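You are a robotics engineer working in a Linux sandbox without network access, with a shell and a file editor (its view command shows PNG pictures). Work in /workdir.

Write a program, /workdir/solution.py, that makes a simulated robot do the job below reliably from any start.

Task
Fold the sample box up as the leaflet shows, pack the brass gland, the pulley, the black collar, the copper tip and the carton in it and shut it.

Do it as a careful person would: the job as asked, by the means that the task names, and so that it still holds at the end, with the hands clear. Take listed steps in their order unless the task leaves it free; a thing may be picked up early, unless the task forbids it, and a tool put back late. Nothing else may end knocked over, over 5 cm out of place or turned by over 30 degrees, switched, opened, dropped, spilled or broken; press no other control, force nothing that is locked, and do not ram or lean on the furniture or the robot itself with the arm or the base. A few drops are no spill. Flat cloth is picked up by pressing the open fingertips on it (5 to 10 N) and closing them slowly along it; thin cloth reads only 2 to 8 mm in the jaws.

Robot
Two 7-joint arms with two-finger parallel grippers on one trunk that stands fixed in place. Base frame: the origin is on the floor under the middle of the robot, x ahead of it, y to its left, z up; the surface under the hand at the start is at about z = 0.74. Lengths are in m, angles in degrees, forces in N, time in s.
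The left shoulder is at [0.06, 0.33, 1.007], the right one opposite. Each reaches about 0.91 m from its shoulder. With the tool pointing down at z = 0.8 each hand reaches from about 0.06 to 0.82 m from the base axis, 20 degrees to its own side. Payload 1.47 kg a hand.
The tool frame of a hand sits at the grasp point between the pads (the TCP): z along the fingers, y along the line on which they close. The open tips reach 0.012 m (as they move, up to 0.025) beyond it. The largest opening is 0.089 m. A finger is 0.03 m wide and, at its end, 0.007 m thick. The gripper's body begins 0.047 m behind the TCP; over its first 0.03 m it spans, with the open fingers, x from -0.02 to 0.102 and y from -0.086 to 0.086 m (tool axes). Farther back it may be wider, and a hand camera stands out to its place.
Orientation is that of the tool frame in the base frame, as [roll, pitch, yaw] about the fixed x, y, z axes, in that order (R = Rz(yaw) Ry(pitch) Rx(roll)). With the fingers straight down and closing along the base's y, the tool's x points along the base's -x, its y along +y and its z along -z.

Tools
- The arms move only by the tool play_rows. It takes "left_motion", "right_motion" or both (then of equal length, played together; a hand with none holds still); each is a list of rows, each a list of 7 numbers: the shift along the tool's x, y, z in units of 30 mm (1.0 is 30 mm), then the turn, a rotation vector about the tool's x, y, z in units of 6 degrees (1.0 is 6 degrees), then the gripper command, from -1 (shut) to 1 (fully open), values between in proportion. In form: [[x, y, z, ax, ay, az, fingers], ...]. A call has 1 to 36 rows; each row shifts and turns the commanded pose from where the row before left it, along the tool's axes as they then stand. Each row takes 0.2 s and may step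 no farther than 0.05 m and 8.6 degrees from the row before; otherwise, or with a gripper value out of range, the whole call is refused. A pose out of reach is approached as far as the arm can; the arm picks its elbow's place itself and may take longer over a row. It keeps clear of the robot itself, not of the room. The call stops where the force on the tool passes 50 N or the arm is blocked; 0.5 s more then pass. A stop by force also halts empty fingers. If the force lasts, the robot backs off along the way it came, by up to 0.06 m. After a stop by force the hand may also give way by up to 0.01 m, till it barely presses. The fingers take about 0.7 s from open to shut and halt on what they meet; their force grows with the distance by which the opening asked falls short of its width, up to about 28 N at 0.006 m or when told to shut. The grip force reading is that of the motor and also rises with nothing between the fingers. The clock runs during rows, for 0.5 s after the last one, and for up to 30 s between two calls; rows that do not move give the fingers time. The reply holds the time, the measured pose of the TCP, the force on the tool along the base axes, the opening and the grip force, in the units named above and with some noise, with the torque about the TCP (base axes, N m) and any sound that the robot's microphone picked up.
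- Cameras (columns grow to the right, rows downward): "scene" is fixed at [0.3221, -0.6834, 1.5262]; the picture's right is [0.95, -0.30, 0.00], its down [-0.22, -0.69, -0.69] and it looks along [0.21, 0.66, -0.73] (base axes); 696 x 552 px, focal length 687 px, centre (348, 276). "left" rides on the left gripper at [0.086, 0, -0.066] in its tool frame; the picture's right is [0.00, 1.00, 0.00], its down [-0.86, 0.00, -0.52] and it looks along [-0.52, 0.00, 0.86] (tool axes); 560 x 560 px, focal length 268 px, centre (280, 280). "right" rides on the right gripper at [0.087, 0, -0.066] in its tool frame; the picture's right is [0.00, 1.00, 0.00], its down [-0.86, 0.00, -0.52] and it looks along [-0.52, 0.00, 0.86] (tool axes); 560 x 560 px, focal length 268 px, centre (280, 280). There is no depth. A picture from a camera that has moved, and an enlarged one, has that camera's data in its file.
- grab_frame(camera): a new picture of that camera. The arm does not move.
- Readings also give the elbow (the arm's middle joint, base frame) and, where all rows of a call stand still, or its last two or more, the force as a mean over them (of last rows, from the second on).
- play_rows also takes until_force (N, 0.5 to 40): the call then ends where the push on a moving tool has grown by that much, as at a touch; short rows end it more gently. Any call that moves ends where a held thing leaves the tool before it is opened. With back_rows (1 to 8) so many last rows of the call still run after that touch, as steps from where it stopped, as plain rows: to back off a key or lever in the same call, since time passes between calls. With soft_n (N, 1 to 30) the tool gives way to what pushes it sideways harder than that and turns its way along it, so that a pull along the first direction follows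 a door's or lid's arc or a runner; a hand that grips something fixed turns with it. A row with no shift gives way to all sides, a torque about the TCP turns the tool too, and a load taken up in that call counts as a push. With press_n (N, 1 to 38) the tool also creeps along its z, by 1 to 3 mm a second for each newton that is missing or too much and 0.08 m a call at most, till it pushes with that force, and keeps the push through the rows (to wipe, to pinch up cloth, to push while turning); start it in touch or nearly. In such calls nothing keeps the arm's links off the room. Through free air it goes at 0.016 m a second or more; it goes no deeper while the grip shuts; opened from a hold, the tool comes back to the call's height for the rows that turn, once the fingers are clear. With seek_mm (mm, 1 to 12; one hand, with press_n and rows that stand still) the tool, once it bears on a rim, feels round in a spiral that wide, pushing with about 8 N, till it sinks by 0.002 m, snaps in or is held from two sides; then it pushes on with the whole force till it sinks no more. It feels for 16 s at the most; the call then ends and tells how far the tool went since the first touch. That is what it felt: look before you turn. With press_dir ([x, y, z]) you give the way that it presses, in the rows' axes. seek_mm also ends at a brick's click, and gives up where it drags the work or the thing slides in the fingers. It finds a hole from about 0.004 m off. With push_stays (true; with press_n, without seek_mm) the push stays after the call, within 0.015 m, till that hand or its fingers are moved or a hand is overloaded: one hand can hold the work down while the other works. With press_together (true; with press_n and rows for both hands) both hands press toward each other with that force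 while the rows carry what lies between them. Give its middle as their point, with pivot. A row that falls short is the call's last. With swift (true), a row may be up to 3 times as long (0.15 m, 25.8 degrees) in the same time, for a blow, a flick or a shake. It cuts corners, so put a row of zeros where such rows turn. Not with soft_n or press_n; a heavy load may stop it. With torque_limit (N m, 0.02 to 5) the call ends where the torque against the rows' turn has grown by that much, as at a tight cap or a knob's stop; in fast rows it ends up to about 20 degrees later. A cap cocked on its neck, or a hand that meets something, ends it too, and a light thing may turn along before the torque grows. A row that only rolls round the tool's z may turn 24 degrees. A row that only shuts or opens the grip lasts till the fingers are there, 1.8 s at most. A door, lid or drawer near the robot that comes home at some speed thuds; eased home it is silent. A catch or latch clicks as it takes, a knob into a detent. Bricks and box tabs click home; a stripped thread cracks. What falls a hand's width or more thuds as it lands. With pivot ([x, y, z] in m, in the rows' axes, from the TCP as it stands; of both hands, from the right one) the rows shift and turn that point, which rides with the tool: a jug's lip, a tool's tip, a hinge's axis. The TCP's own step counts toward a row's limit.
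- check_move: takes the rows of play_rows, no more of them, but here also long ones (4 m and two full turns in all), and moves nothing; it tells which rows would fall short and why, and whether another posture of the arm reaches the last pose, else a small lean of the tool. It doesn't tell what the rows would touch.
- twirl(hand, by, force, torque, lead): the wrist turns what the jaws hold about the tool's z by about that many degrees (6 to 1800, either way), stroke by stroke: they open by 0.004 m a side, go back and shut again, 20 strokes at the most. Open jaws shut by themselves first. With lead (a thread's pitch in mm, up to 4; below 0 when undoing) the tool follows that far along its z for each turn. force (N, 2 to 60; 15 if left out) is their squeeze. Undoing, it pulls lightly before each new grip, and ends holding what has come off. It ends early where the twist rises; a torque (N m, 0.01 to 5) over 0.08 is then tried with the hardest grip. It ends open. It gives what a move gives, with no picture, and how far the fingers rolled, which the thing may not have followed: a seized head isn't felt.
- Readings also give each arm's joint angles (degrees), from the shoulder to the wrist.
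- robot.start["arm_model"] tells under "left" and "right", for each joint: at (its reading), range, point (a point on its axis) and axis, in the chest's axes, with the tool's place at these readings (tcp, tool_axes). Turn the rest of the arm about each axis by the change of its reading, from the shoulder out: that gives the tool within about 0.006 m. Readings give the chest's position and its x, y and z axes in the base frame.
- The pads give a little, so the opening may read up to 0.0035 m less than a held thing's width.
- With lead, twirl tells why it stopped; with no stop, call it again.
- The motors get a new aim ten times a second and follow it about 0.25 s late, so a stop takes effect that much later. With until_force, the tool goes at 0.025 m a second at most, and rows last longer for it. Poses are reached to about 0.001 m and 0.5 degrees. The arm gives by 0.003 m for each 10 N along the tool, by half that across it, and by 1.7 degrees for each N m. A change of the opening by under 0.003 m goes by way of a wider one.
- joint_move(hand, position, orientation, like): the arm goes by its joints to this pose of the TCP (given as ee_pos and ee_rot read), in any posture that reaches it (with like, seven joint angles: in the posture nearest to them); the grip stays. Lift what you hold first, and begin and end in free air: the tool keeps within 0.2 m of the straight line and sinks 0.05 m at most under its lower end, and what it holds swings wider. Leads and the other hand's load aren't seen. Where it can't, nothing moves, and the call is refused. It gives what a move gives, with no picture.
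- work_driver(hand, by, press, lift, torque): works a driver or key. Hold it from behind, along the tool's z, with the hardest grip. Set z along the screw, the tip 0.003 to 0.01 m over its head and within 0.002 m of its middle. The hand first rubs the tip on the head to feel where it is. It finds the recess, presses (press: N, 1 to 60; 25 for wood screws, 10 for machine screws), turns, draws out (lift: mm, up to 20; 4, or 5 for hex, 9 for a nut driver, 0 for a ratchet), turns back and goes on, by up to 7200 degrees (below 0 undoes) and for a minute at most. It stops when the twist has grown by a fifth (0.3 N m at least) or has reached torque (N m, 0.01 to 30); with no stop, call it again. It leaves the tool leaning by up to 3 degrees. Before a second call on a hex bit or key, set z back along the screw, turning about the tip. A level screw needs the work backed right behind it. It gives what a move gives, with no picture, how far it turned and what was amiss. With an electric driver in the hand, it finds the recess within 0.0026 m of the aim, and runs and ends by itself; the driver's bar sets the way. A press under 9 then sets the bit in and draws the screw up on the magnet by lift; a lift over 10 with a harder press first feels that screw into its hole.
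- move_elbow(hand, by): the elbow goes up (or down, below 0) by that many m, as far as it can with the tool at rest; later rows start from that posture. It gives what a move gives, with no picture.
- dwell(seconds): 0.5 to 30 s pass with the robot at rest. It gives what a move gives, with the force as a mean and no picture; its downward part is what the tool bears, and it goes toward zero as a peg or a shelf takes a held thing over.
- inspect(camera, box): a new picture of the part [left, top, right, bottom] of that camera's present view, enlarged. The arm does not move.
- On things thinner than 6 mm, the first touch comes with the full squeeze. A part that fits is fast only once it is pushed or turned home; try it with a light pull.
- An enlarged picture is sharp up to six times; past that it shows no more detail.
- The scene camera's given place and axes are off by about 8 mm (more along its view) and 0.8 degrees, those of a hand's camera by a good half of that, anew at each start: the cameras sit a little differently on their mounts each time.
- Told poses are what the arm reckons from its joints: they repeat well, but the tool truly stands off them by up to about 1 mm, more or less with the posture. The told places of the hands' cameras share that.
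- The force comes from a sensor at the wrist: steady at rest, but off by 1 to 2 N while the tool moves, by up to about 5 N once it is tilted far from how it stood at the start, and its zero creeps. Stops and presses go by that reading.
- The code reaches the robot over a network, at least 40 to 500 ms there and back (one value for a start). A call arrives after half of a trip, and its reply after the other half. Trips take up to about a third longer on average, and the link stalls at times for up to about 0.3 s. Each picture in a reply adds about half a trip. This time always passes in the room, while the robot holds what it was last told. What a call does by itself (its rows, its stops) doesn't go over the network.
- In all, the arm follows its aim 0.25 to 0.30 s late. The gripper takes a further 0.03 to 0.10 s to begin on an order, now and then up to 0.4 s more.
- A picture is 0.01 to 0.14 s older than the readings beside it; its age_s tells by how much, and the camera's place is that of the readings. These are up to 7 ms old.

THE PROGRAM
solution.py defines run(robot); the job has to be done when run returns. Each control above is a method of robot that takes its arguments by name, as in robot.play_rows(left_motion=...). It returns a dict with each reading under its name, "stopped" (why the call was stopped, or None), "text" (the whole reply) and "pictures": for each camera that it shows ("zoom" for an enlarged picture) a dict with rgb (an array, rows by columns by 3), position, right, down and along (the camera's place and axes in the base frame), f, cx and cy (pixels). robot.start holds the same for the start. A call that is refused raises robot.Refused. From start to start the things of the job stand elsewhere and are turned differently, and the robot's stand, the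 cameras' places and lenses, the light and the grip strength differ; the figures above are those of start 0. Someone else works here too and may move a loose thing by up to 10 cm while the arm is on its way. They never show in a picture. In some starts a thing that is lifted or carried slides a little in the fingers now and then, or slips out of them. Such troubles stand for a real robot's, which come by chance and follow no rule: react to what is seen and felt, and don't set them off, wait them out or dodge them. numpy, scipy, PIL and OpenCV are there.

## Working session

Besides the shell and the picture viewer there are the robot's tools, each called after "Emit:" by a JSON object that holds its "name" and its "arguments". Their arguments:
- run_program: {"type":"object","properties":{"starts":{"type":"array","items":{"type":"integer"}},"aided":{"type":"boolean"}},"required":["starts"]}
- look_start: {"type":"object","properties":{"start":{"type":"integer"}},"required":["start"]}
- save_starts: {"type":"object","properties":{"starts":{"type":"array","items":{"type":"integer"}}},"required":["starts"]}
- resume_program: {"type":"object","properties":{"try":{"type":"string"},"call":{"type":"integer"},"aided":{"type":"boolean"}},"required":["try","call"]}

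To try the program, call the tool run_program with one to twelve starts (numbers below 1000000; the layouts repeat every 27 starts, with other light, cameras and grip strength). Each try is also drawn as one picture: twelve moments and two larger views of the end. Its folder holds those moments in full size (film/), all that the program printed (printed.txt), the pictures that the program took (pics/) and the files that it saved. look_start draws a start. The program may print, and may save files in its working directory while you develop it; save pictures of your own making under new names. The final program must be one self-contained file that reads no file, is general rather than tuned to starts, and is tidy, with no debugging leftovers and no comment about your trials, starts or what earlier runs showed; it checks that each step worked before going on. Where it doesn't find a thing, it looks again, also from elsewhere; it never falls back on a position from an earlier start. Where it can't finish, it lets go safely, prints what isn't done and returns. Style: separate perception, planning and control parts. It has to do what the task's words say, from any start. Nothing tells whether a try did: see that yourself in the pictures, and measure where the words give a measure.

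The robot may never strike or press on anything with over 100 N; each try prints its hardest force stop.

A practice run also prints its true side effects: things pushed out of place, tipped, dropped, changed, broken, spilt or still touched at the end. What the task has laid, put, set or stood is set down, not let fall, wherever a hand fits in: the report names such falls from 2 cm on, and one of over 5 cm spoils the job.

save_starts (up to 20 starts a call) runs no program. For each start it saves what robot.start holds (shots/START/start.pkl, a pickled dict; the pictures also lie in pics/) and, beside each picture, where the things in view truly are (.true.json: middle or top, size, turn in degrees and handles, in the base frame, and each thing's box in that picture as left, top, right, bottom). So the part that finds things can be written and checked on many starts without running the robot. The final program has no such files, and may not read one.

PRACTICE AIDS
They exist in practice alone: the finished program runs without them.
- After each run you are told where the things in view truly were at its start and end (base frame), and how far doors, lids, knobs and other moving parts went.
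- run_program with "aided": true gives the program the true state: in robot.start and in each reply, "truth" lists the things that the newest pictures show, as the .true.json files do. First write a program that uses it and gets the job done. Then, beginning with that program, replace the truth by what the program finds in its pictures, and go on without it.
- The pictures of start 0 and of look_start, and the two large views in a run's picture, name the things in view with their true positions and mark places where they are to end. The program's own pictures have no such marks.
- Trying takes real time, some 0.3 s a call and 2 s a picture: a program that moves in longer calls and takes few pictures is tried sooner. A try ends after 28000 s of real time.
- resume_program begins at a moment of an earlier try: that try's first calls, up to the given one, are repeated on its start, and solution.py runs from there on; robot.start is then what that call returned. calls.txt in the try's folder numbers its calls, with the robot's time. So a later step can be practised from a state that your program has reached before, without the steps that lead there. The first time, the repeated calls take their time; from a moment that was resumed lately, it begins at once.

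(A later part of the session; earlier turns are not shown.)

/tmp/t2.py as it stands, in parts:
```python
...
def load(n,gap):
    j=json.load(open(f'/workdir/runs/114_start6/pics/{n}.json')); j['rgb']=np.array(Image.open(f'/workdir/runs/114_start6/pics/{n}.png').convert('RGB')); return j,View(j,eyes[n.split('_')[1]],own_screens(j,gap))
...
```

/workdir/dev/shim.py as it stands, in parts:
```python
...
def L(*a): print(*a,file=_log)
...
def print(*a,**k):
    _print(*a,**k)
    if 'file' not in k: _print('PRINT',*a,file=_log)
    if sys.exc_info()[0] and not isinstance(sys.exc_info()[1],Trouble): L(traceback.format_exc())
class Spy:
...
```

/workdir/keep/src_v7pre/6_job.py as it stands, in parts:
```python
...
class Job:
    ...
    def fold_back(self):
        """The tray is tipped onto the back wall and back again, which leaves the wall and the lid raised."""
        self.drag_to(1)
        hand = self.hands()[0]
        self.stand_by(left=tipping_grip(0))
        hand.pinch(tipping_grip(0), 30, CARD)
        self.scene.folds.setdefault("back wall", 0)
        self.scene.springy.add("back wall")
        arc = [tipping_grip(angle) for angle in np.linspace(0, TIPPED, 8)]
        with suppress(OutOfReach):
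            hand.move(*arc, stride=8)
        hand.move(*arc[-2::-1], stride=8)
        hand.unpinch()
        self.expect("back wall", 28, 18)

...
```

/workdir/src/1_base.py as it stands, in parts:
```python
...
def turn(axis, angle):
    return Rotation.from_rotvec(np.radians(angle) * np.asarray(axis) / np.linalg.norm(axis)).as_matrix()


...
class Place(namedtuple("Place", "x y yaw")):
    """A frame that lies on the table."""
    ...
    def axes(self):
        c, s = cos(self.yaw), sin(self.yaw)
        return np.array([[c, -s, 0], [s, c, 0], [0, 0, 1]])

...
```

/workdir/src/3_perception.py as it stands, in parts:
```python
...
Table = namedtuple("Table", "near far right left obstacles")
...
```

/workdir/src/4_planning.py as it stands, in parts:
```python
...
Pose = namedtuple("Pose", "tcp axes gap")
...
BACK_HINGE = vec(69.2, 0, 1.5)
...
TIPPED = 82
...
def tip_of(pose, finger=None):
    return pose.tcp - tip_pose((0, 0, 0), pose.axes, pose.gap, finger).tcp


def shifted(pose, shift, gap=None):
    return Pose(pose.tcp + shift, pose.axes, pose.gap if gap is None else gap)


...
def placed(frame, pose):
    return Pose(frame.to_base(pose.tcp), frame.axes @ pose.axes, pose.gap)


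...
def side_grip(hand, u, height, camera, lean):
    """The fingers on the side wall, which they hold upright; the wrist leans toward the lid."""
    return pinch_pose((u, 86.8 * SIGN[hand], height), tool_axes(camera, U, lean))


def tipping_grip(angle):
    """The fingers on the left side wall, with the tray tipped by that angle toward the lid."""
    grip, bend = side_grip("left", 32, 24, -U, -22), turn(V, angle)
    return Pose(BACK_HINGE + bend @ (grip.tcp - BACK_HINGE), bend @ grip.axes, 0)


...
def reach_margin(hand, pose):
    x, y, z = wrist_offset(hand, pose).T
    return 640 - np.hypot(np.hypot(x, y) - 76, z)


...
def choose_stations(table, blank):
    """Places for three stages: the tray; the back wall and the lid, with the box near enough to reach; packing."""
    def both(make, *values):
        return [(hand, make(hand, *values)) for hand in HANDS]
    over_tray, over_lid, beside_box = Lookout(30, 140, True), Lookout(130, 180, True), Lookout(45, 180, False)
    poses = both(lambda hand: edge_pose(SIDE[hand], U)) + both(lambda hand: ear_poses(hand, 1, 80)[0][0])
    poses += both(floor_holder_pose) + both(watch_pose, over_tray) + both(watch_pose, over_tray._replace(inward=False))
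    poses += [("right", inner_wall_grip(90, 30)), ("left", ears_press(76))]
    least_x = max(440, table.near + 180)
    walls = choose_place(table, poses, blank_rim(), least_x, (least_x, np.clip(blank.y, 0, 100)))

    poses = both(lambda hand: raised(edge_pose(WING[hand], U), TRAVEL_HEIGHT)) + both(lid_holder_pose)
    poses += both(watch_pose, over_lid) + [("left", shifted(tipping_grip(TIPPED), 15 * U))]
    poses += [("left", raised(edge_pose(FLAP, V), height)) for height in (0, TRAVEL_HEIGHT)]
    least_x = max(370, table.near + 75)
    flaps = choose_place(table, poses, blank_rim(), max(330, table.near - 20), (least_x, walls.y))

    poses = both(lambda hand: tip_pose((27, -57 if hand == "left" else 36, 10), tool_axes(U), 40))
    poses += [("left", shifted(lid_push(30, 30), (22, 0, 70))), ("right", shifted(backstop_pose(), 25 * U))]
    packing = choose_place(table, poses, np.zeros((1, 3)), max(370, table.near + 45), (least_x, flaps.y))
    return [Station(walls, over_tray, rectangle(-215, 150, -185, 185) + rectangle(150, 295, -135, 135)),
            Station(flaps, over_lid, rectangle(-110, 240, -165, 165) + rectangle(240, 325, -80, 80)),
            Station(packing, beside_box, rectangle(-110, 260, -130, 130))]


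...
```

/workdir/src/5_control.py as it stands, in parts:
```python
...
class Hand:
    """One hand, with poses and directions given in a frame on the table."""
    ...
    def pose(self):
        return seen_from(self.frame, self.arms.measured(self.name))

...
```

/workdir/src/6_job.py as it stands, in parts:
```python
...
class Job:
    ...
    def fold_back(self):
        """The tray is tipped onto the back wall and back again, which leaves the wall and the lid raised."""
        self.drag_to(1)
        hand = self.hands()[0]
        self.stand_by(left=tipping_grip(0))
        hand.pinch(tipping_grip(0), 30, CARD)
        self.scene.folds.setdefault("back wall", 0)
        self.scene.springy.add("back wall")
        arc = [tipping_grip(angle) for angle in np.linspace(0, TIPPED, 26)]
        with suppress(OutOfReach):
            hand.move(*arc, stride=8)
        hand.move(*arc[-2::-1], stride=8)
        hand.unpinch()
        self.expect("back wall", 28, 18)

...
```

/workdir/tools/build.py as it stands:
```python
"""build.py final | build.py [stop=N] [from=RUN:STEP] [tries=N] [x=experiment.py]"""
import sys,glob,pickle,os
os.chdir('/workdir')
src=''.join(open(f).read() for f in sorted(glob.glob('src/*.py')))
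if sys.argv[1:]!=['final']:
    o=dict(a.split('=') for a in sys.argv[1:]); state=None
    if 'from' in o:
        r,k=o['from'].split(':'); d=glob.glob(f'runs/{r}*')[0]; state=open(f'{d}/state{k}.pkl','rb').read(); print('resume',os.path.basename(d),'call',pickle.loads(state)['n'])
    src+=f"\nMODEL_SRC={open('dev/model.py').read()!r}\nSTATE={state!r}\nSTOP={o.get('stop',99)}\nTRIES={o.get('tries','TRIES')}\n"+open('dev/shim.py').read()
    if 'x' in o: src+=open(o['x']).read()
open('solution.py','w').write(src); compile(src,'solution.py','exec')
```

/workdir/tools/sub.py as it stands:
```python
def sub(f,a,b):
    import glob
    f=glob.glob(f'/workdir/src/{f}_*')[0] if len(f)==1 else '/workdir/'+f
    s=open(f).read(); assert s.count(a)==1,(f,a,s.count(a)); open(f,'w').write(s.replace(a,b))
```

Emit:
{"name": "run_program", "arguments": {"starts": [51,53,47,68,69,87,49,50]}}

```text
start 51: the program ran to its end; ended at 937 s after 403 calls; force stops 0; side effects: none; picture: runs/115_start51/film.png
truly, at the start (base frame, m): sample box middle [0.479, 0.084, 0.741], turned -94.0 degrees; brass gland middle [0.558, 0.3, 0.753], turned -44.0 degrees; sample box inside top [0.48, 0.084, 0.743], turned -94.0 degrees; pulley middle [0.472, 0.295, 0.75], turned -71.0 degrees; black collar middle [0.707, 0.251, 0.749], turned -16.0 degrees; copper tip middle [0.561, -0.126, 0.755], turned -62.0 degrees; carton middle [0.431, -0.265, 0.751], turned 39.0 degrees; sample box right front ear middle [0.378, -0.019, 0.741], turned to -0.0 degrees (shut 90.0, open 0.0); sample box left front ear middle [0.391, 0.199, 0.741], turned to -0.0 degrees (shut 90.0, open 0.0); sample box right side middle [0.472, -0.025, 0.741], turned to 0.0 degrees (shut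 90.0, open 0.0); sample box left side middle [0.486, 0.193, 0.741], turned to 0.0 degrees (shut 90.0, open 0.0); sample box wall top middle [0.361, 0.092, 0.741], turned to -0.0 degrees (shut 90.0, open 0.0); sample box inner wall middle [0.336, 0.093, 0.741], turned to -0.0 degrees (shut 90.0, open 0.0); sample box front wall middle [0.387, 0.09, 0.741], turned to -0.0 degrees (shut 90.0, open 0.0); sample box right back ear middle [0.563, -0.03, 0.741], turned to 0.0 degrees (shut 90.0, open 0.0); sample box left back ear middle [0.577, 0.187, 0.741], turned to 0.0 degrees (shut 90.0, open 0.0)
truly, at the end (base frame, m): sample box middle [0.385, 0.079, 0.741], turned -90.0 degrees; brass gland middle [0.558, 0.3, 0.753], turned -44.0 degrees; sample box inside top [0.387, 0.079, 0.743], turned -90.0 degrees; pulley middle [0.472, 0.295, 0.75], turned -71.0 degrees; black collar middle [0.65, 0.315, 0.749], turned -15.0 degrees; copper tip middle [0.561, -0.126, 0.755], turned -62.0 degrees; carton middle [0.431, -0.265, 0.751], turned 39.0 degrees; sample box left side middle [0.385, 0.165, 0.764], turned to 89.6 degrees (shut 90.0, open 0.0); sample box left front ear middle [0.319, 0.137, 0.764], turned to 89.6 degrees (shut 90.0, open 0.0); sample box left back ear middle [0.449, 0.14, 0.764], turned to 93.4 degrees (shut 90.0, open 0.0); sample box left lid wing middle [0.543, 0.16, 0.812], turned to 91.1 degrees (shut 90.0, open 0.0); sample box wall top middle [0.319, 0.079, 0.787], turned to 83.7 degrees (shut 90.0, open 0.0); sample box inner wall middle [0.323, 0.079, 0.765], turned to 95.3 degrees (shut 90.0, open 0.0); sample box front wall middle [0.316, 0.079, 0.764], turned to 89.4 degrees (shut 90.0, open 0.0); sample box back wall middle [0.474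, 0.078, 0.753], turned to 30.2 degrees (shut 90.0, open 0.0); sample box lid middle [0.548, 0.078, 0.797], turned to 0.1 degrees (shut 90.0, open 0.0)
truly, parts that move: sample box right front ear turns from 90 (shut) to 0 (open) degrees: -0 at the start, -23.4 to 172 on the way, 89.6 at the end; sample box left front ear turns from 90 (shut) to 0 (open) degrees: -0 at the start, -24.5 to 172 on the way, 89.6 at the end; sample box right side turns from 90 (shut) to 0 (open) degrees: 0 at the start, 0 to 145.4 on the way, 88.8 at the end; sample box left side turns from 90 (shut) to 0 (open) degrees: 0 at the start, 0 to 145.8 on the way, 89.6 at the end; sample box wall top turns from 90 (shut) to 0 (open) degrees: -0 at the start, -0 to 86.8 on the way, 83.7 at the end; sample box inner wall turns from 90 (shut) to 0 (open) degrees: -0 at the start, -0 to 126.6 on the way, 95.3 at the end; sample box front wall turns from 90 (shut) to 0 (open) degrees: -0 at the start, -0.2 to 90.7 on the way, 89.4 at the end; sample box right back ear turns from 90 (shut) to 0 (open) degrees: 0 at the start, -23.4 to 172 on the way, 93.3 at the end
fold the flap: the fingertip does not find the table beside the card
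fold the flap: the fingertip does not find the table beside the card
fold the flap: the fingertip does not find the table beside the card
fold the flap: the fingertip does not find the table beside the card
fold the flap: the fingertip does not find the table beside the card
fold the flap: the fingertip does not find the table beside the card
fold the flap: the fingertip does not find the table beside the card
fold the flap: the fingertip does not find the table beside the card
fold the flap: the fingertip does not find the table beside the card
fold the flap: the fingertip does not find the table beside the card
Not done: fold the flap; set the box ready for packing; pack the pulley; pack the carton; pack the black collar; pack the brass gland; pack the copper tip; shut the lid

start 53: the program ran to its end; ended at 985 s after 511 calls; force stops 1, the hardest at 50 N; side effects: none; picture: runs/115_start53/film.png
truly, at the start (base frame, m): sample box middle [0.543, -0.082, 0.741], turned -69.0 degrees; brass gland middle [0.575, 0.136, 0.753], turned -2.0 degrees; sample box inside top [0.544, -0.081, 0.743], turned -69.0 degrees; pulley middle [0.639, 0.248, 0.75], turned -28.0 degrees; black collar middle [0.672, 0.139, 0.749], turned 113.0 degrees; copper tip middle [0.51, -0.294, 0.755], turned -1.0 degrees; carton middle [0.702, -0.254, 0.751], turned -69.0 degrees; sample box inner wall middle [0.409, -0.133, 0.741], turned to -0.0 degrees (shut 90.0, open 0.0); sample box wall top middle [0.433, -0.124, 0.741], turned to -0.0 degrees (shut 90.0, open 0.0); sample box front wall middle [0.457, -0.115, 0.741], turned to -0.0 degrees (shut 90.0, open 0.0); sample box right front ear middle [0.494, -0.217, 0.741], turned to -0.0 degrees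 (shut 90.0, open 0.0); sample box right side middle [0.582, -0.184, 0.741], turned to 0.0 degrees (shut 90.0, open 0.0); sample box left front ear middle [0.416, -0.014, 0.741], turned to -0.0 degrees (shut 90.0, open 0.0); sample box left side middle [0.503, 0.02, 0.741], turned to 0.0 degrees (shut 90.0, open 0.0); sample box back wall middle [0.628, -0.049, 0.741], turned to -0.0 degrees (shut 90.0, open 0.0); sample box right back ear middle [0.667, -0.15, 0.741], turned to 0.0 degrees (shut 90.0, open 0.0)
truly, at the end (base frame, m): sample box left side middle [0.48, 0.165, 0.764], turned to 90.7 degrees (shut 90.0, open 0.0); sample box left lid wing middle [0.485, 0.161, 0.767], turned to 88.8 degrees (shut 90.0, open 0.0); sample box wall top middle [0.413, 0.08, 0.787], turned to 81.5 degrees (shut 90.0, open 0.0); sample box front wall middle [0.41, 0.08, 0.764], turned to 89.4 degrees (shut 90.0, open 0.0); sample box inner wall middle [0.417, 0.08, 0.765], turned to 97.5 degrees (shut 90.0, open 0.0); sample box lid middle [0.486, 0.079, 0.784], turned to 94.9 degrees (shut 90.0, open 0.0); sample box back wall middle [0.549, 0.078, 0.764], turned to 87.3 degrees (shut 90.0, open 0.0)
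truly, parts that move: sample box inner wall turns from 90 (shut) to 0 (open) degrees: -0 at the start, -0 to 125 on the way, 97.5 at the end; sample box wall top turns from 90 (shut) to 0 (open) degrees: -0 at the start, -0 to 86.4 on the way, 81.5 at the end; sample box front wall turns from 90 (shut) to 0 (open) degrees: -0 at the start, -0.2 to 90.6 on the way, 89.4 at the end; sample box right front ear turns from 90 (shut) to 0 (open) degrees: -0 at the start, -23.4 to 172 on the way, 89.6 at the end; sample box right side turns from 90 (shut) to 0 (open) degrees: 0 at the start, 0 to 145.3 on the way, 89.6 at the end; sample box left front ear turns from 90 (shut) to 0 (open) degrees: -0 at the start, -24.2 to 172 on the way, 89.6 at the end; sample box left side turns from 90 (shut) to 0 (open) degrees: 0 at the start, 0 to 145.7 on the way, 90.7 at the end; sample box back wall turns from 90 (shut) to 0 (open) degrees: -0 at the start, -0.5 to 90.6 on the way, 87.3 at the end
fold the back wall: stopped in row 3 (left hand): the force on the tool passed its limit at 50 N (the readings are from after the stop); the commanded pose is now the measured one
The box is packed and shut.

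start 47: the program ran to its end; ended at 850 s after 475 calls; force stops 0; side effects: none; picture: runs/115_start47/film.png
truly, at the start (base frame, m): sample box middle [0.46, 0.094, 0.741], turned -61.0 degrees; brass gland middle [0.471, 0.378, 0.753], turned 68.0 degrees; sample box inside top [0.461, 0.095, 0.743], turned -61.0 degrees; pulley middle [0.315, 0.247, 0.75], turned -7.0 degrees; black collar middle [0.52, 0.296, 0.749], turned -111.0 degrees; copper tip middle [0.392, -0.175, 0.755], turned 2.0 degrees; carton middle [0.347, -0.244, 0.751], turned -57.0 degrees; sample box right front ear middle [0.429, -0.047, 0.741], turned to -0.0 degrees (shut 90.0, open 0.0); sample box right side middle [0.512, -0.002, 0.741], turned to 0.0 degrees (shut 90.0, open 0.0); sample box left side middle [0.407, 0.19, 0.741], turned to 0.0 degrees (shut 90.0, open 0.0); sample box left back ear middle [0.487, 0.233, 0.741], turned to 0.0 degrees (shut 90.0, open 0.0); sample box front wall middle [0.379, 0.05, 0.741], turned to -0.0 degrees (shut 90.0, open 0.0); sample box wall top middle [0.357, 0.037, 0.741], turned to -0.0 degrees (shut 90.0, open 0.0); sample box inner wall middle [0.334, 0.025, 0.741], turned to 0.0 degrees (shut 90.0, open 0.0); sample box left front ear middle [0.325, 0.144, 0.741], turned to -0.0 degrees (shut 90.0, open 0.0); sample box right back ear middle [0.592, 0.042, 0.741], turned to 0.0 degrees (shut 90.0, open 0.0)
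truly, at the end (base frame, m): sample box middle [0.369, 0.169, 0.741], turned -90.0 degrees; sample box inside top [0.371, 0.169, 0.743], turned -90.0 degrees; sample box left side middle [0.369, 0.255, 0.764], turned to 89.6 degrees (shut 90.0, open 0.0); sample box left lid wing middle [0.374, 0.251, 0.767], turned to 88.5 degrees (shut 90.0, open 0.0); sample box wall top middle [0.303, 0.169, 0.787], turned to 82.7 degrees (shut 90.0, open 0.0); sample box lid middle [0.376, 0.169, 0.784], turned to 95.2 degrees (shut 90.0, open 0.0); sample box inner wall middle [0.307, 0.169, 0.765], turned to 96.3 degrees (shut 90.0, open 0.0); sample box front wall middle [0.3, 0.168, 0.764], turned to 89.4 degrees (shut 90.0, open 0.0); sample box back wall middle [0.439, 0.169, 0.764], turned to 87.3 degrees (shut 90.0, open 0.0); sample box right side middle [0.37, 0.082, 0.764], turned to 89.7 degrees (shut 90.0, open 0.0); leaflet middle [0.7, -0.291, 0.873], turned -75.0 degrees
truly, parts that move: sample box right front ear turns from 90 (shut) to 0 (open) degrees: -0 at the start, -23.9 to 172 on the way, 89.6 at the end; sample box right side turns from 90 (shut) to 0 (open) degrees: 0 at the start, 0 to 145.6 on the way, 89.7 at the end; sample box left side turns from 90 (shut) to 0 (open) degrees: 0 at the start, -0.1 to 145.5 on the way, 89.6 at the end; sample box left back ear turns from 90 (shut) to 0 (open) degrees: 0 at the start, -23.9 to 172 on the way, 89.4 at the end; sample box front wall turns from 90 (shut) to 0 (open) degrees: -0 at the start, -0.2 to 90.7 on the way, 89.4 at the end; sample box wall top turns from 90 (shut) to 0 (open) degrees: -0 at the start, -0 to 86 on the way, 82.7 at the end; sample box inner wall turns from 90 (shut) to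 0 (open) degrees: 0 at the start, 0 to 126.2 on the way, 96.3 at the end; sample box left front ear turns from 90 (shut) to 0 (open) degrees: -0 at the start, -23.9 to 172 on the way, 89.6 at the end
pack the copper tip: the copper tip is not in the fingers
The box is packed and shut.

start 68: the program ran to its end; ended at 976 s after 499 calls; force stops 0; side effects: none; picture: runs/115_start68/film.png
truly, at the start (base frame, m): sample box middle [0.552, -0.09, 0.741], turned -93.0 degrees; brass gland middle [0.752, 0.133, 0.753], turned -163.0 degrees; sample box inside top [0.554, -0.09, 0.743], turned -93.0 degrees; pulley middle [0.466, 0.223, 0.75], turned 106.0 degrees; black collar middle [0.573, 0.113, 0.749], turned -172.0 degrees; copper tip middle [0.573, -0.375, 0.755], turned 29.0 degrees; carton middle [0.681, -0.414, 0.751], turned 13.0 degrees; sample box left front ear middle [0.463, 0.024, 0.741], turned to -0.0 degrees (shut 90.0, open 0.0); sample box left side middle [0.557, 0.019, 0.741], turned to 0.0 degrees (shut 90.0, open 0.0); sample box right front ear middle [0.453, -0.194, 0.741], turned to -0.0 degrees (shut 90.0, open 0.0); sample box wall top middle [0.435, -0.084, 0.741], turned to -0.0 degrees (shut 90.0, open 0.0); sample box front wall middle [0.46, -0.085, 0.741], turned to -0.0 degrees (shut 90.0, open 0.0); sample box inner wall middle [0.409, -0.083, 0.741], turned to 0.0 degrees (shut 90.0, open 0.0); sample box left back ear middle [0.648, 0.015, 0.741], turned to 0.0 degrees (shut 90.0, open 0.0); sample box right side middle [0.547, -0.199, 0.741], turned to 0.0 degrees (shut 90.0, open 0.0); sample box back wall middle [0.644, -0.094, 0.741], turned to -0.0 degrees (shut 90.0, open 0.0)
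truly, at the end (base frame, m): sample box inside top [0.44, 0.042, 0.743], turned -90.0 degrees; sample box left side middle [0.438, 0.129, 0.764], turned to 89.9 degrees (shut 90.0, open 0.0); sample box left lid wing middle [0.443, 0.125, 0.767], turned to 89.0 degrees (shut 90.0, open 0.0); sample box wall top middle [0.373, 0.042, 0.787], turned to 81.9 degrees (shut 90.0, open 0.0); sample box front wall middle [0.369, 0.042, 0.764], turned to 89.4 degrees (shut 90.0, open 0.0); sample box inner wall middle [0.376, 0.042, 0.765], turned to 97.2 degrees (shut 90.0, open 0.0); sample box lid flap middle [0.381, 0.042, 0.763], turned to 84.6 degrees (shut 90.0, open 0.0); sample box lid middle [0.446, 0.042, 0.784], turned to 95.0 degrees (shut 90.0, open 0.0); sample box right side middle [0.439, -0.044, 0.764], turned to 89.7 degrees (shut 90.0, open 0.0); sample box right lid wing middle [0.444, -0.04, 0.767], turned to 88.9 degrees (shut 90.0, open 0.0); sample box back wall middle [0.509, 0.043, 0.764], turned to 87.3 degrees (shut 90.0, open 0.0)
truly, parts that move: sample box left front ear turns from 90 (shut) to 0 (open) degrees: -0 at the start, -23.9 to 172 on the way, 89.6 at the end; sample box left side turns from 90 (shut) to 0 (open) degrees: 0 at the start, -0.1 to 145.7 on the way, 89.9 at the end; sample box right front ear turns from 90 (shut) to 0 (open) degrees: -0 at the start, -23.2 to 172 on the way, 89.6 at the end; sample box wall top turns from 90 (shut) to 0 (open) degrees: -0 at the start, -0 to 86.1 on the way, 81.9 at the end; sample box front wall turns from 90 (shut) to 0 (open) degrees: -0 at the start, -0.2 to 90.7 on the way, 89.4 at the end; sample box inner wall turns from 90 (shut) to 0 (open) degrees: 0 at the start, 0 to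 128.1 on the way, 97.2 at the end; sample box left back ear turns from 90 (shut) to 0 (open) degrees: 0 at the start, -23.9 to 172 on the way, 89.4 at the end; sample box right side turns from 90 (shut) to 0 (open) degrees: 0 at the start, 0 to 145.4 on the way, 89.7 at the end
make room to fold: the brass gland is not in the fingers
The box is packed and shut.

start 69: the program ran to its end; ended at 984 s after 474 calls; force stops 0; side effects: none; picture: runs/115_start69/film.png
truly, at the start (base frame, m): sample box middle [0.569, -0.081, 0.741], turned -68.0 degrees; brass gland middle [0.564, 0.169, 0.753], turned 125.0 degrees; sample box inside top [0.571, -0.08, 0.743], turned -68.0 degrees; pulley middle [0.579, 0.268, 0.75], turned -42.0 degrees; black collar middle [0.738, 0.188, 0.749], turned -22.0 degrees; copper tip middle [0.72, -0.325, 0.755], turned 10.0 degrees; carton middle [0.613, -0.263, 0.751], turned -141.0 degrees; sample box inner wall middle [0.436, -0.134, 0.741], turned to 0.0 degrees (shut 90.0, open 0.0); sample box wall top middle [0.46, -0.124, 0.741], turned to -0.0 degrees (shut 90.0, open 0.0); sample box front wall middle [0.484, -0.115, 0.741], turned to -0.0 degrees (shut 90.0, open 0.0); sample box left side middle [0.529, 0.021, 0.741], turned to 0.0 degrees (shut 90.0, open 0.0); sample box left front ear middle [0.441, -0.015, 0.741], turned to -0.0 degrees (shut 90.0, open 0.0); sample box right front ear middle [0.522, -0.217, 0.741], turned to -0.0 degrees (shut 90.0, open 0.0); sample box left back ear middle [0.613, 0.054, 0.741], turned to 0.0 degrees (shut 90.0, open 0.0); sample box right side middle [0.61, -0.182, 0.741], turned to 0.0 degrees (shut 90.0, open 0.0); sample box left lid wing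 middle [0.701, 0.078, 0.741], turned to 0.0 degrees (shut 90.0, open 0.0)
truly, at the end (base frame, m): sample box inside top [0.442, 0.04, 0.743], turned -90.0 degrees; sample box left side middle [0.44, 0.126, 0.764], turned to 90.3 degrees (shut 90.0, open 0.0); sample box left lid wing middle [0.445, 0.122, 0.766], turned to 89.3 degrees (shut 90.0, open 0.0); sample box wall top middle [0.374, 0.04, 0.787], turned to 81.7 degrees (shut 90.0, open 0.0); sample box front wall middle [0.371, 0.04, 0.764], turned to 89.4 degrees (shut 90.0, open 0.0); sample box inner wall middle [0.378, 0.04, 0.765], turned to 97.3 degrees (shut 90.0, open 0.0); sample box lid flap middle [0.382, 0.04, 0.762], turned to 84.0 degrees (shut 90.0, open 0.0); sample box right side middle [0.44, -0.047, 0.764], turned to 89.7 degrees (shut 90.0, open 0.0); sample box lid middle [0.447, 0.04, 0.783], turned to 95.6 degrees (shut 90.0, open 0.0); sample box right lid wing middle [0.445, -0.043, 0.766], turned to 89.2 degrees (shut 90.0, open 0.0); sample box back wall middle [0.51, 0.04, 0.764], turned to 87.4 degrees (shut 90.0, open 0.0)
truly, parts that move: sample box inner wall turns from 90 (shut) to 0 (open) degrees: 0 at the start, 0 to 127.1 on the way, 97.3 at the end; sample box wall top turns from 90 (shut) to 0 (open) degrees: -0 at the start, -0 to 86.3 on the way, 81.7 at the end; sample box front wall turns from 90 (shut) to 0 (open) degrees: -0 at the start, -0.2 to 90.7 on the way, 89.4 at the end; sample box left side turns from 90 (shut) to 0 (open) degrees: 0 at the start, -0.1 to 145.4 on the way, 90.3 at the end; sample box left front ear turns from 90 (shut) to 0 (open) degrees: -0 at the start, -23.4 to 172 on the way, 89.6 at the end; sample box right front ear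 turns from 90 (shut) to 0 (open) degrees: -0 at the start, -23.7 to 172 on the way, 89.6 at the end; sample box left back ear turns from 90 (shut) to 0 (open) degrees: 0 at the start, -23.4 to 172 on the way, 89.4 at the end; sample box right side turns from 90 (shut) to 0 (open) degrees: 0 at the start, 0 to 145.5 on the way, 89.7 at the end
The box is packed and shut.

start 87: the program ran to its end; ended at 894 s after 486 calls; force stops 0; side effects: none; picture: runs/115_start87/film.png
truly, at the start (base frame, m): sample box middle [0.576, 0.095, 0.741], turned -116.0 degrees; brass gland middle [0.593, 0.48, 0.753], turned 116.0 degrees; sample box inside top [0.577, 0.094, 0.743], turned -116.0 degrees; pulley middle [0.668, 0.413, 0.75], turned 156.0 degrees; black collar middle [0.51, 0.449, 0.749], turned 164.0 degrees; copper tip middle [0.617, -0.111, 0.755], turned 107.0 degrees; carton middle [0.53, -0.197, 0.751], turned -13.0 degrees; sample box right side middle [0.528, -0.004, 0.741], turned to 0.0 degrees (shut 90.0, open 0.0); sample box right back ear middle [0.61, -0.043, 0.741], turned to 0.0 degrees (shut 90.0, open 0.0); sample box right front ear middle [0.443, 0.037, 0.741], turned to -0.0 degrees (shut 90.0, open 0.0); sample box back wall middle [0.658, 0.055, 0.741], turned to -0.0 degrees (shut 90.0, open 0.0); sample box front wall middle [0.493, 0.134, 0.741], turned to -0.0 degrees (shut 90.0, open 0.0); sample box right lid wing middle [0.696, -0.073, 0.741], turned to 0.0 degrees (shut 90.0, open 0.0); sample box wall top middle [0.47, 0.146, 0.741], turned to -0.0 degrees (shut 90.0, open 0.0); sample box inner wall middle [0.447, 0.157, 0.741], turned to 0.0 degrees (shut 90.0, open 0.0); sample box lid middle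 [0.736, 0.017, 0.741], turned to -0.0 degrees (shut 90.0, open 0.0)
truly, at the end (base frame, m): sample box middle [0.45, 0.08, 0.741], turned -90.0 degrees; sample box inside top [0.451, 0.08, 0.743], turned -90.0 degrees; sample box left side middle [0.45, 0.167, 0.764], turned to 89.6 degrees (shut 90.0, open 0.0); sample box left lid wing middle [0.455, 0.162, 0.767], turned to 88.6 degrees (shut 90.0, open 0.0); sample box wall top middle [0.384, 0.08, 0.787], turned to 81.1 degrees (shut 90.0, open 0.0); sample box front wall middle [0.38, 0.08, 0.764], turned to 89.4 degrees (shut 90.0, open 0.0); sample box inner wall middle [0.387, 0.08, 0.765], turned to 97.9 degrees (shut 90.0, open 0.0); sample box lid flap middle [0.392, 0.08, 0.763], turned to 84.7 degrees (shut 90.0, open 0.0); sample box lid middle [0.457, 0.08, 0.784], turned to 94.9 degrees (shut 90.0, open 0.0); sample box back wall middle [0.52, 0.079, 0.764], turned to 87.3 degrees (shut 90.0, open 0.0); sample box right side middle [0.449, -0.007, 0.764], turned to 89.6 degrees (shut 90.0, open 0.0)
truly, parts that move: sample box right side turns from 90 (shut) to 0 (open) degrees: 0 at the start, 0 to 145.6 on the way, 89.6 at the end; sample box right back ear turns from 90 (shut) to 0 (open) degrees: 0 at the start, -24 to 172 on the way, 89.4 at the end; sample box right front ear turns from 90 (shut) to 0 (open) degrees: -0 at the start, -24 to 172 on the way, 89.6 at the end; sample box back wall turns from 90 (shut) to 0 (open) degrees: -0 at the start, -0.2 to 90.6 on the way, 87.3 at the end; sample box front wall turns from 90 (shut) to 0 (open) degrees: -0 at the start, -0.2 to 90.7 on the way, 89.4 at the end; sample box right lid wing turns from 90 (shut) to 0 (open) degrees: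 0 at the start, 0 to 172 on the way, 88.4 at the end; sample box wall top turns from 90 (shut) to 0 (open) degrees: -0 at the start, -0 to 86.1 on the way, 81.1 at the end; sample box inner wall turns from 90 (shut) to 0 (open) degrees: 0 at the start, 0 to 125 on the way, 97.9 at the end
pack the carton: the carton is not in the fingers
The box is packed and shut.

start 49: the program ran to its end; ended at 937 s after 478 calls; force stops 0; side effects: none; picture: runs/115_start49/film.png
truly, at the start (base frame, m): sample box middle [0.528, -0.121, 0.741], turned -102.0 degrees; brass gland middle [0.421, 0.077, 0.753], turned -97.0 degrees; sample box inside top [0.529, -0.121, 0.743], turned -102.0 degrees; pulley middle [0.647, 0.125, 0.75], turned -114.0 degrees; black collar middle [0.482, 0.089, 0.749], turned 19.0 degrees; copper tip middle [0.329, -0.311, 0.755], turned 137.0 degrees; carton middle [0.548, -0.294, 0.751], turned -49.0 degrees; sample box left front ear middle [0.458, 0.005, 0.741], turned to -0.0 degrees (shut 90.0, open 0.0); sample box left side middle [0.551, -0.014, 0.741], turned to 0.0 degrees (shut 90.0, open 0.0); sample box wall top middle [0.413, -0.096, 0.741], turned to -0.0 degrees (shut 90.0, open 0.0); sample box inner wall middle [0.388, -0.091, 0.741], turned to 0.0 degrees (shut 90.0, open 0.0); sample box front wall middle [0.438, -0.102, 0.741], turned to -0.0 degrees (shut 90.0, open 0.0); sample box right front ear middle [0.413, -0.208, 0.741], turned to -0.0 degrees (shut 90.0, open 0.0); sample box left back ear middle [0.64, -0.033, 0.741], turned to 0.0 degrees (shut 90.0, open 0.0); sample box right side middle [0.505, -0.228, 0.741], turned to 0.0 degrees (shut 90.0, open 0.0); sample box right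 back ear middle [0.594, -0.246, 0.741], turned to 0.0 degrees (shut 90.0, open 0.0)
truly, at the end (base frame, m): sample box right side middle [0.359, -0.088, 0.764], turned to 89.7 degrees (shut 90.0, open 0.0); sample box left side middle [0.358, 0.086, 0.764], turned to 89.6 degrees (shut 90.0, open 0.0); sample box left lid wing middle [0.363, 0.081, 0.767], turned to 89.2 degrees (shut 90.0, open 0.0); sample box lid middle [0.366, -0.001, 0.784], turned to 95.1 degrees (shut 90.0, open 0.0); sample box wall top middle [0.293, -0.001, 0.787], turned to 84.2 degrees (shut 90.0, open 0.0); sample box inner wall middle [0.296, -0.001, 0.765], turned to 94.9 degrees (shut 90.0, open 0.0); sample box lid flap middle [0.301, -0.001, 0.763], turned to 84.5 degrees (shut 90.0, open 0.0); sample box front wall middle [0.289, -0.001, 0.764], turned to 89.4 degrees (shut 90.0, open 0.0); sample box back wall middle [0.429, -0.001, 0.764], turned to 87.3 degrees (shut 90.0, open 0.0)
truly, parts that move: sample box left front ear turns from 90 (shut) to 0 (open) degrees: -0 at the start, -24.4 to 172 on the way, 89.6 at the end; sample box left side turns from 90 (shut) to 0 (open) degrees: 0 at the start, 0 to 145.9 on the way, 89.6 at the end; sample box wall top turns from 90 (shut) to 0 (open) degrees: -0 at the start, -0 to 87.8 on the way, 84.2 at the end; sample box inner wall turns from 90 (shut) to 0 (open) degrees: 0 at the start, 0 to 124.5 on the way, 94.9 at the end; sample box front wall turns from 90 (shut) to 0 (open) degrees: -0 at the start, -0.2 to 90.7 on the way, 89.4 at the end; sample box right front ear turns from 90 (shut) to 0 (open) degrees: -0 at the start, -24 to 172 on the way, 89.6 at the end; sample box left back ear turns from 90 (shut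) to 0 (open) degrees: 0 at the start, -24.4 to 172 on the way, 89.4 at the end; sample box right side turns from 90 (shut) to 0 (open) degrees: 0 at the start, 0 to 145.7 on the way, 89.7 at the end
The box is packed and shut.

start 50: the program ran to its end; ended at 937 s after 513 calls; force stops 0; side effects: none; picture: runs/115_start50/film.png
truly, at the start (base frame, m): sample box middle [0.427, 0.049, 0.741], turned -85.0 degrees; brass gland middle [0.462, 0.221, 0.753], turned 151.0 degrees; sample box inside top [0.429, 0.049, 0.743], turned -85.0 degrees; pulley middle [0.614, 0.413, 0.75], turned 28.0 degrees; black collar middle [0.469, 0.287, 0.749], turned 161.0 degrees; copper tip middle [0.501, -0.152, 0.755], turned -5.0 degrees; carton middle [0.424, -0.178, 0.751], turned -61.0 degrees; sample box right back ear middle [0.527, -0.051, 0.741], turned to 0.0 degrees (shut 90.0, open 0.0); sample box right side middle [0.437, -0.059, 0.741], turned to 0.0 degrees (shut 90.0, open 0.0); sample box right lid wing middle [0.616, -0.034, 0.741], turned to 0.0 degrees (shut 90.0, open 0.0); sample box back wall middle [0.519, 0.057, 0.741], turned to -0.0 degrees (shut 90.0, open 0.0); sample box left side middle [0.418, 0.158, 0.741], turned to 0.0 degrees (shut 90.0, open 0.0); sample box left back ear middle [0.509, 0.166, 0.741], turned to 0.0 degrees (shut 90.0, open 0.0); sample box lid middle [0.605, 0.064, 0.741], turned to -0.0 degrees (shut 90.0, open 0.0); sample box right front ear middle [0.343, -0.067, 0.741], turned to -0.0 degrees (shut 90.0, open 0.0); sample box left front ear middle [0.324, 0.15, 0.741], turned to -0.0 degrees (shut 90.0, open 0.0)
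truly, at the end (base frame, m): sample box inside top [0.381, 0.169, 0.743], turned -89.0 degrees; sample box left side middle [0.378, 0.255, 0.764], turned to 90.1 degrees (shut 90.0, open 0.0); sample box left lid wing middle [0.383, 0.251, 0.766], turned to 88.2 degrees (shut 90.0, open 0.0); sample box wall top middle [0.313, 0.168, 0.787], turned to 82.8 degrees (shut 90.0, open 0.0); sample box lid middle [0.386, 0.169, 0.783], turned to 95.6 degrees (shut 90.0, open 0.0); sample box inner wall middle [0.317, 0.168, 0.765], turned to 96.3 degrees (shut 90.0, open 0.0); sample box front wall middle [0.31, 0.168, 0.764], turned to 89.4 degrees (shut 90.0, open 0.0); sample box lid flap middle [0.321, 0.168, 0.762], turned to 83.9 degrees (shut 90.0, open 0.0); sample box back wall middle [0.449, 0.17, 0.764], turned to 87.4 degrees (shut 90.0, open 0.0); sample box right lid wing middle [0.386, 0.086, 0.766], turned to 87.8 degrees (shut 90.0, open 0.0); sample box right side middle [0.381, 0.082, 0.764], turned to 89.7 degrees (shut 90.0, open 0.0); leaflet middle [0.738, -0.297, 0.873], turned -82.0 degrees
truly, parts that move: sample box right back ear turns from 90 (shut) to 0 (open) degrees: 0 at the start, -22.8 to 172 on the way, 89.4 at the end; sample box right side turns from 90 (shut) to 0 (open) degrees: 0 at the start, 0 to 145.2 on the way, 89.7 at the end; sample box right lid wing turns from 90 (shut) to 0 (open) degrees: 0 at the start, 0 to 172 on the way, 87.8 at the end; sample box back wall turns from 90 (shut) to 0 (open) degrees: -0 at the start, -0.5 to 90.6 on the way, 87.4 at the end; sample box left side turns from 90 (shut) to 0 (open) degrees: 0 at the start, -0.1 to 145.4 on the way, 90.1 at the end; sample box left back ear turns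 from 90 (shut) to 0 (open) degrees: 0 at the start, -23.5 to 172 on the way, 89.4 at the end; sample box lid turns from 90 (shut) to 0 (open) degrees: -0 at the start, -0.3 to 95.6 on the way, 95.6 at the end; sample box right front ear turns from 90 (shut) to 0 (open) degrees: -0 at the start, -22.9 to 172 on the way, 89.6 at the end
fold the back wall: the back wall stands at 13 degrees only
fold the back wall: the back wall stands at 17 degrees only
fold the back wall: the back wall stands at 18 degrees only
The box is packed and shut.
```

```bash
cd /workdir; ls runs/115_start51 runs/115_start51/film; ls runs/115_start51/pics | tail -12 | tr '\n' ' '; sed -n '268,310p' runs/115_start51/calls.txt | tr '\n' ';'; sed -n "/^## 12/,/^## 13/p" runs/111_start20/log.txt | cut -c1-140
```

```text
runs/115_start51:
calls.txt
film
film.png
pics
printed.txt
solution.py

runs/115_start51/film:
00_0s.png
01_49s.png
02_77s.png
03_114s.png
04_163s.png
05_207s.png
06_293s.png
07_377s.png
08_519s.png
09_721s.png
10_803s.png
11_937s.png
418_left.json 418_left.png 419_right.json 419_right.png 437_left.json 437_left.png 438_right.json 438_right.png 450_left.json 450_left.png 451_right.json 451_right.png 268 585.4 s play_rows;269 587.9 s play_rows;270 590.4 s play_rows;271 593.2 s play_rows;272 595.1 s play_rows;273 597.0 s play_rows;274 599.0 s play_rows;275 604.8 s play_rows;276 605.2 s grab_frame;277 605.6 s grab_frame;278 613.4 s play_rows;279 616.0 s play_rows;280 617.9 s play_rows;281 620.4 s play_rows;282 622.9 s play_rows;283 624.7 s play_rows;284 627.5 s play_rows;285 629.3 s play_rows;286 631.2 s play_rows;287 633.8 s play_rows;288 639.7 s play_rows;289 640.1 s grab_frame;290 640.6 s grab_frame;291 648.2 s play_rows;292 650.3 s play_rows;293 652.1 s play_rows;294 654.6 s play_rows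;295 657.3 s play_rows;296 659.1 s play_rows;297 661.8 s play_rows;298 663.8 s play_rows;299 665.6 s play_rows;300 667.5 s play_rows;301 673.5 s play_rows;302 673.9 s grab_frame;303 674.4 s grab_frame;304 681.9 s play_rows;305 684.0 s play_rows;306 685.8 s play_rows;307 688.5 s play_rows;308 691.0 s play_rows;309 692.6 s play_rows;310 695.3 s play_rows;## 12 fold the flap (resume at call 289)
290 545s L(151,131,130)g59.6 R(137,-131,129)g0.0    box(1,0;-0.2)  
291 546s L(255,-0,150)g59.6    box(1,0;-0.4)  
292 548s R(122,-0,72)g0.0    box(1,0;-0.2)  
   MOVED sample box [ 7.  0. 28.] tilt 24
293 550s R(145,0,11)g0.0    box(8,0;-0.4 tilt24)  
294 553s R(144,-2,7)g0.0 F(-4,1,27)  P25  box(10,0;-0.2 tilt27)  
295 554s L(255,-0,35)g59.6    box(10,0;-0.2 tilt27)  
296 557s L(255,-0,4)g59.6 touch   box(10,0;-0.2 tilt27)  
297 558s L(256,-0,3)g60.0 F(-0,0,3)    box(10,0;-0.2 tilt27)  
298 560s L(251,1,3)g60.0 F(1,0,2) touch   box(10,0;-0.2 tilt27)  
299 562s L(249,1,6)g62.1 F(12,-1,0)  P13 lf=4 box(10,0;-0.2 tilt27)  
300 563s L(247,0,15)g62.1 F(12,-1,-0)  P13 lf=18 box(10,0;-0.2 tilt27)  
301 565s L(243,1,24)g62.1 F(10,-0,2)  P13 lf=35 box(10,0;-0.2 tilt27)  
302 566s L(235,1,32)g62.1 F(9,0,6)  P13 lf=52 box(10,0;-0.2 tilt27)  
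303 568s L(227,1,37)g62.1 F(8,0,10)  P13 lf=67 box(10,0;-0.2 tilt27)  
304 569s L(257,-0,29)g60.0   lf=31 box(10,0;-0.2 tilt27)  
305 570s L(255,-0,12)g60.0    box(10,0;-0.2 tilt27)  
306 574s L(224,-0,31)g26.5 F(3,0,3)   lf=106 box(10,0;-0.2 tilt27)  
307 576s L(256,-0,21)g26.0   lf=53 box(10,0;-0.2 tilt27)  
308 577s L(256,-0,150)g26.0    box(10,0;-0.2 tilt27)  
   MOVED sample box [ -9.  -1. -32.] tilt 0
309 580s R(121,-5,61)g0.0    box(1,-1;-0.2)  
310 581s R(121,-5,86)g0.0    box(1,-1;-0.2)  
311 583s R(20,-0,55)g0.0 J[62,34,-6,95,4,51,-127]    box(1,-1;-0.1)  
312 585s R(20,0,9)g0.0    box(1,-1;-0.1)  
313 588s L(256,130,151)g26.0 R(20,-130,135)g0.0    box(1,-1;-0.4)  
314 594s L(129,150,168)g88.1 R(130,-150,168)g88.3    box(1,-1;-0.2)  
   FIT True a [0.95] [369.9 169.1   0.4] {'back wall': 25, 'left wing': 89, 'right wing': 89, 'flap': 54}  box(0,-0;-0.2)
## 13 set the box ready for packing (resume at call 316)
```

View /workdir/runs/115_start51/film.png

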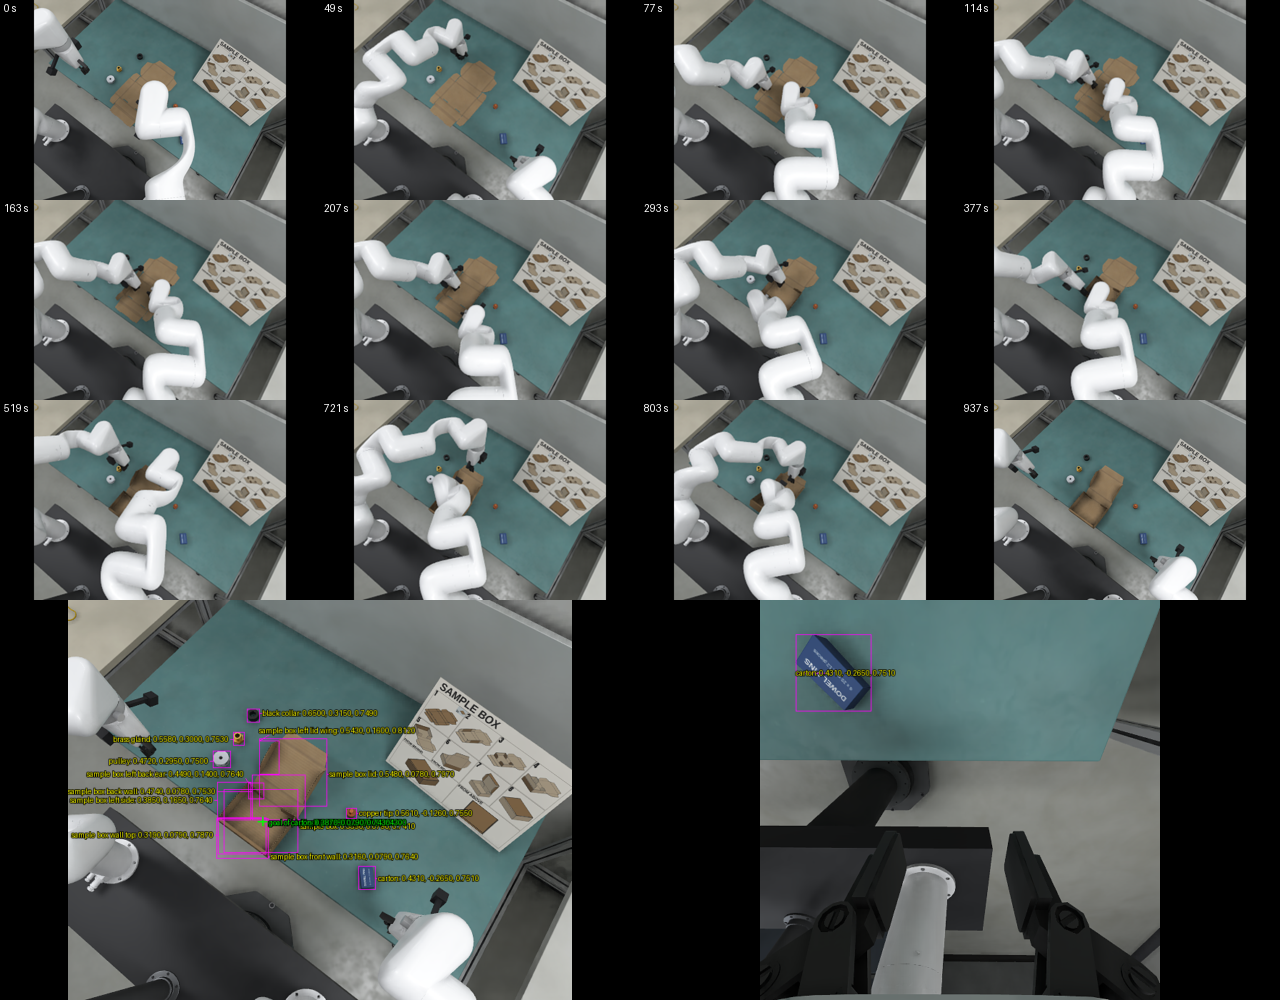

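```bash
cd /workdir && cat > /tmp/e6.py <<'EOF'
exec(open('/workdir/tools/sub.py').read())
sub('6','np.linspace(0, TIPPED, 26)','np.linspace(0, TIPPED, 8)')
sub('4','side_grip("left", 32, 24, -U, -22)','side_grip("left", 32, 24, -U, -12)')
EOF
python3 /tmp/e6.py; cat > dev/exp.py <<'EOF'
def experiment(job):
    b=job.arms.robot.T.get('sample box')
    if b and abs(b['centre'][0]-.479)<.003 and abs(b['centre'][1]-.084)<.003:
        def old(angle):
            grip, bend = side_grip("left", 32, 24, -U, -22), turn(V, angle)
            return Pose(BACK_HINGE + bend @ (grip.tcp - BACK_HINGE), bend @ grip.axes, 0)
        globals()['tipping_grip']=old; L('OLD LEAN')
    return 0
_feel=Hand.feel
def feel(self,shift,force):
    r=_feel(self,shift,force); L('   FEEL',shift,r,'pads',[tip_of(self.pose,s*self.pose.axes[:,1]) for s in (1,-1)],self.arms.reply['text'][-200:].replace('\n','|') if not r else ''); return r
Hand.feel=feel
_j=Spy.joints
Spy.joints=lambda s,h,o:(' J'+str([round(x) for x in o[h+'_joint angles']]).replace(' ','')) if 'back wall' in s.job.scene.folds and 'left wing' not in s.job.scene.folds else _j(s,h,o)
EOF
python3 tools/build.py stop=13 tries=2 x=dev/exp.py
cat > /tmp/t3.py <<'EOF'
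exec(open('/workdir/tools/lib.py').read())
seen=set()
for f in sorted(glob.glob('/workdir/runs/*/state1.pkl'))[::-1]:
    s=int(f.split('start')[1].split('/')[0])%27
    if s in seen or int(f.split('/')[3][:3])<85: continue
    seen.add(s); st=pickle.load(open(f,'rb'))
    if s not in (0,3,6,14,17,20,23,24,26): continue
    T=Table(*st['table']); S=choose_stations(T,Place(*st['box']))
    print(s,T.near,[tuple(int(x) for x in q.place[:2]) for q in S],'was',[tuple(int(x) for x in q[0][:2]) for q in st['stations']],'margin',round(reach_margin('left',placed(S[1].place,tipping_grip(TIPPED)))))
EOF
python3 /tmp/t3.py
```

```text
6 380.0 [(560, 70), (370, 100), (445, 90)] was [(560, 70), (390, 70), (445, 70)] margin 34
26 432.0 [(612, -10), (412, 220), (477, 80)] was [(612, -10), (412, 200), (477, 80)] margin 8
20 232.0 [(440, 170), (370, 170), (370, 170)] was [(440, 170), (370, 170), (370, 170)] margin 45
14 384.0 [(564, 0), (364, 80), (449, 80)] was [(564, 0), (374, 20), (439, 40)] margin 35
24 332.0 [(512, 80), (370, 100), (407, 100)] was [(512, 80), (390, 80), (407, 80)] margin 34
23 284.0 [(464, 170), (370, 170), (370, 170)] was [(464, 170), (370, 170), (370, 170)] margin 45
17 384.0 [(564, 60), (364, 80), (449, 80)] was [(564, 60), (394, 90), (459, 80)] margin 35
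3 328.0 [(508, 60), (360, 60), (403, 60)] was [(508, 60), (390, 70), (403, 70)] margin 34
0 284.0 [(464, 190), (370, 190), (370, 170)] was [(464, 190), (370, 190), (370, 170)] margin 47
```

```bash
cd /workdir && python3 - <<'EOF'
exec(open('/workdir/tools/sub.py').read())
sub('4','("left", shifted(tipping_grip(TIPPED), 15 * U))','("left", tipping_grip(TIPPED))')
EOF
python3 /tmp/t3.py; sed -i "s/globals()\['tipping_grip'\]=old;/_cs=choose_stations; globals()['choose_stations']=lambda t,b:(globals().update(tipping_grip=lambda a:shifted(old(a),15*U)),_cs(t,b),globals().update(tipping_grip=old))[1];/" dev/exp.py; python3 tools/build.py stop=13 tries=2 x=dev/exp.py
```

```text
6 380.0 [(560, 70), (380, 80), (445, 80)] was [(560, 70), (390, 70), (445, 70)] margin 20
26 432.0 [(612, -10), (412, 210), (477, 80)] was [(612, -10), (412, 200), (477, 80)] margin 8
20 232.0 [(440, 170), (370, 170), (370, 170)] was [(440, 170), (370, 170), (370, 170)] margin 45
14 384.0 [(564, 0), (364, 30), (439, 40)] was [(564, 0), (374, 20), (439, 40)] margin 22
24 332.0 [(512, 80), (380, 80), (407, 80)] was [(512, 80), (390, 80), (407, 80)] margin 20
23 284.0 [(464, 170), (370, 170), (370, 170)] was [(464, 170), (370, 170), (370, 170)] margin 45
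17 384.0 [(564, 60), (374, 60), (449, 60)] was [(564, 60), (394, 90), (459, 80)] margin 21
3 328.0 [(508, 60), (380, 80), (403, 80)] was [(508, 60), (390, 70), (403, 70)] margin 20
0 284.0 [(464, 190), (370, 190), (370, 170)] was [(464, 190), (370, 190), (370, 170)] margin 47
```

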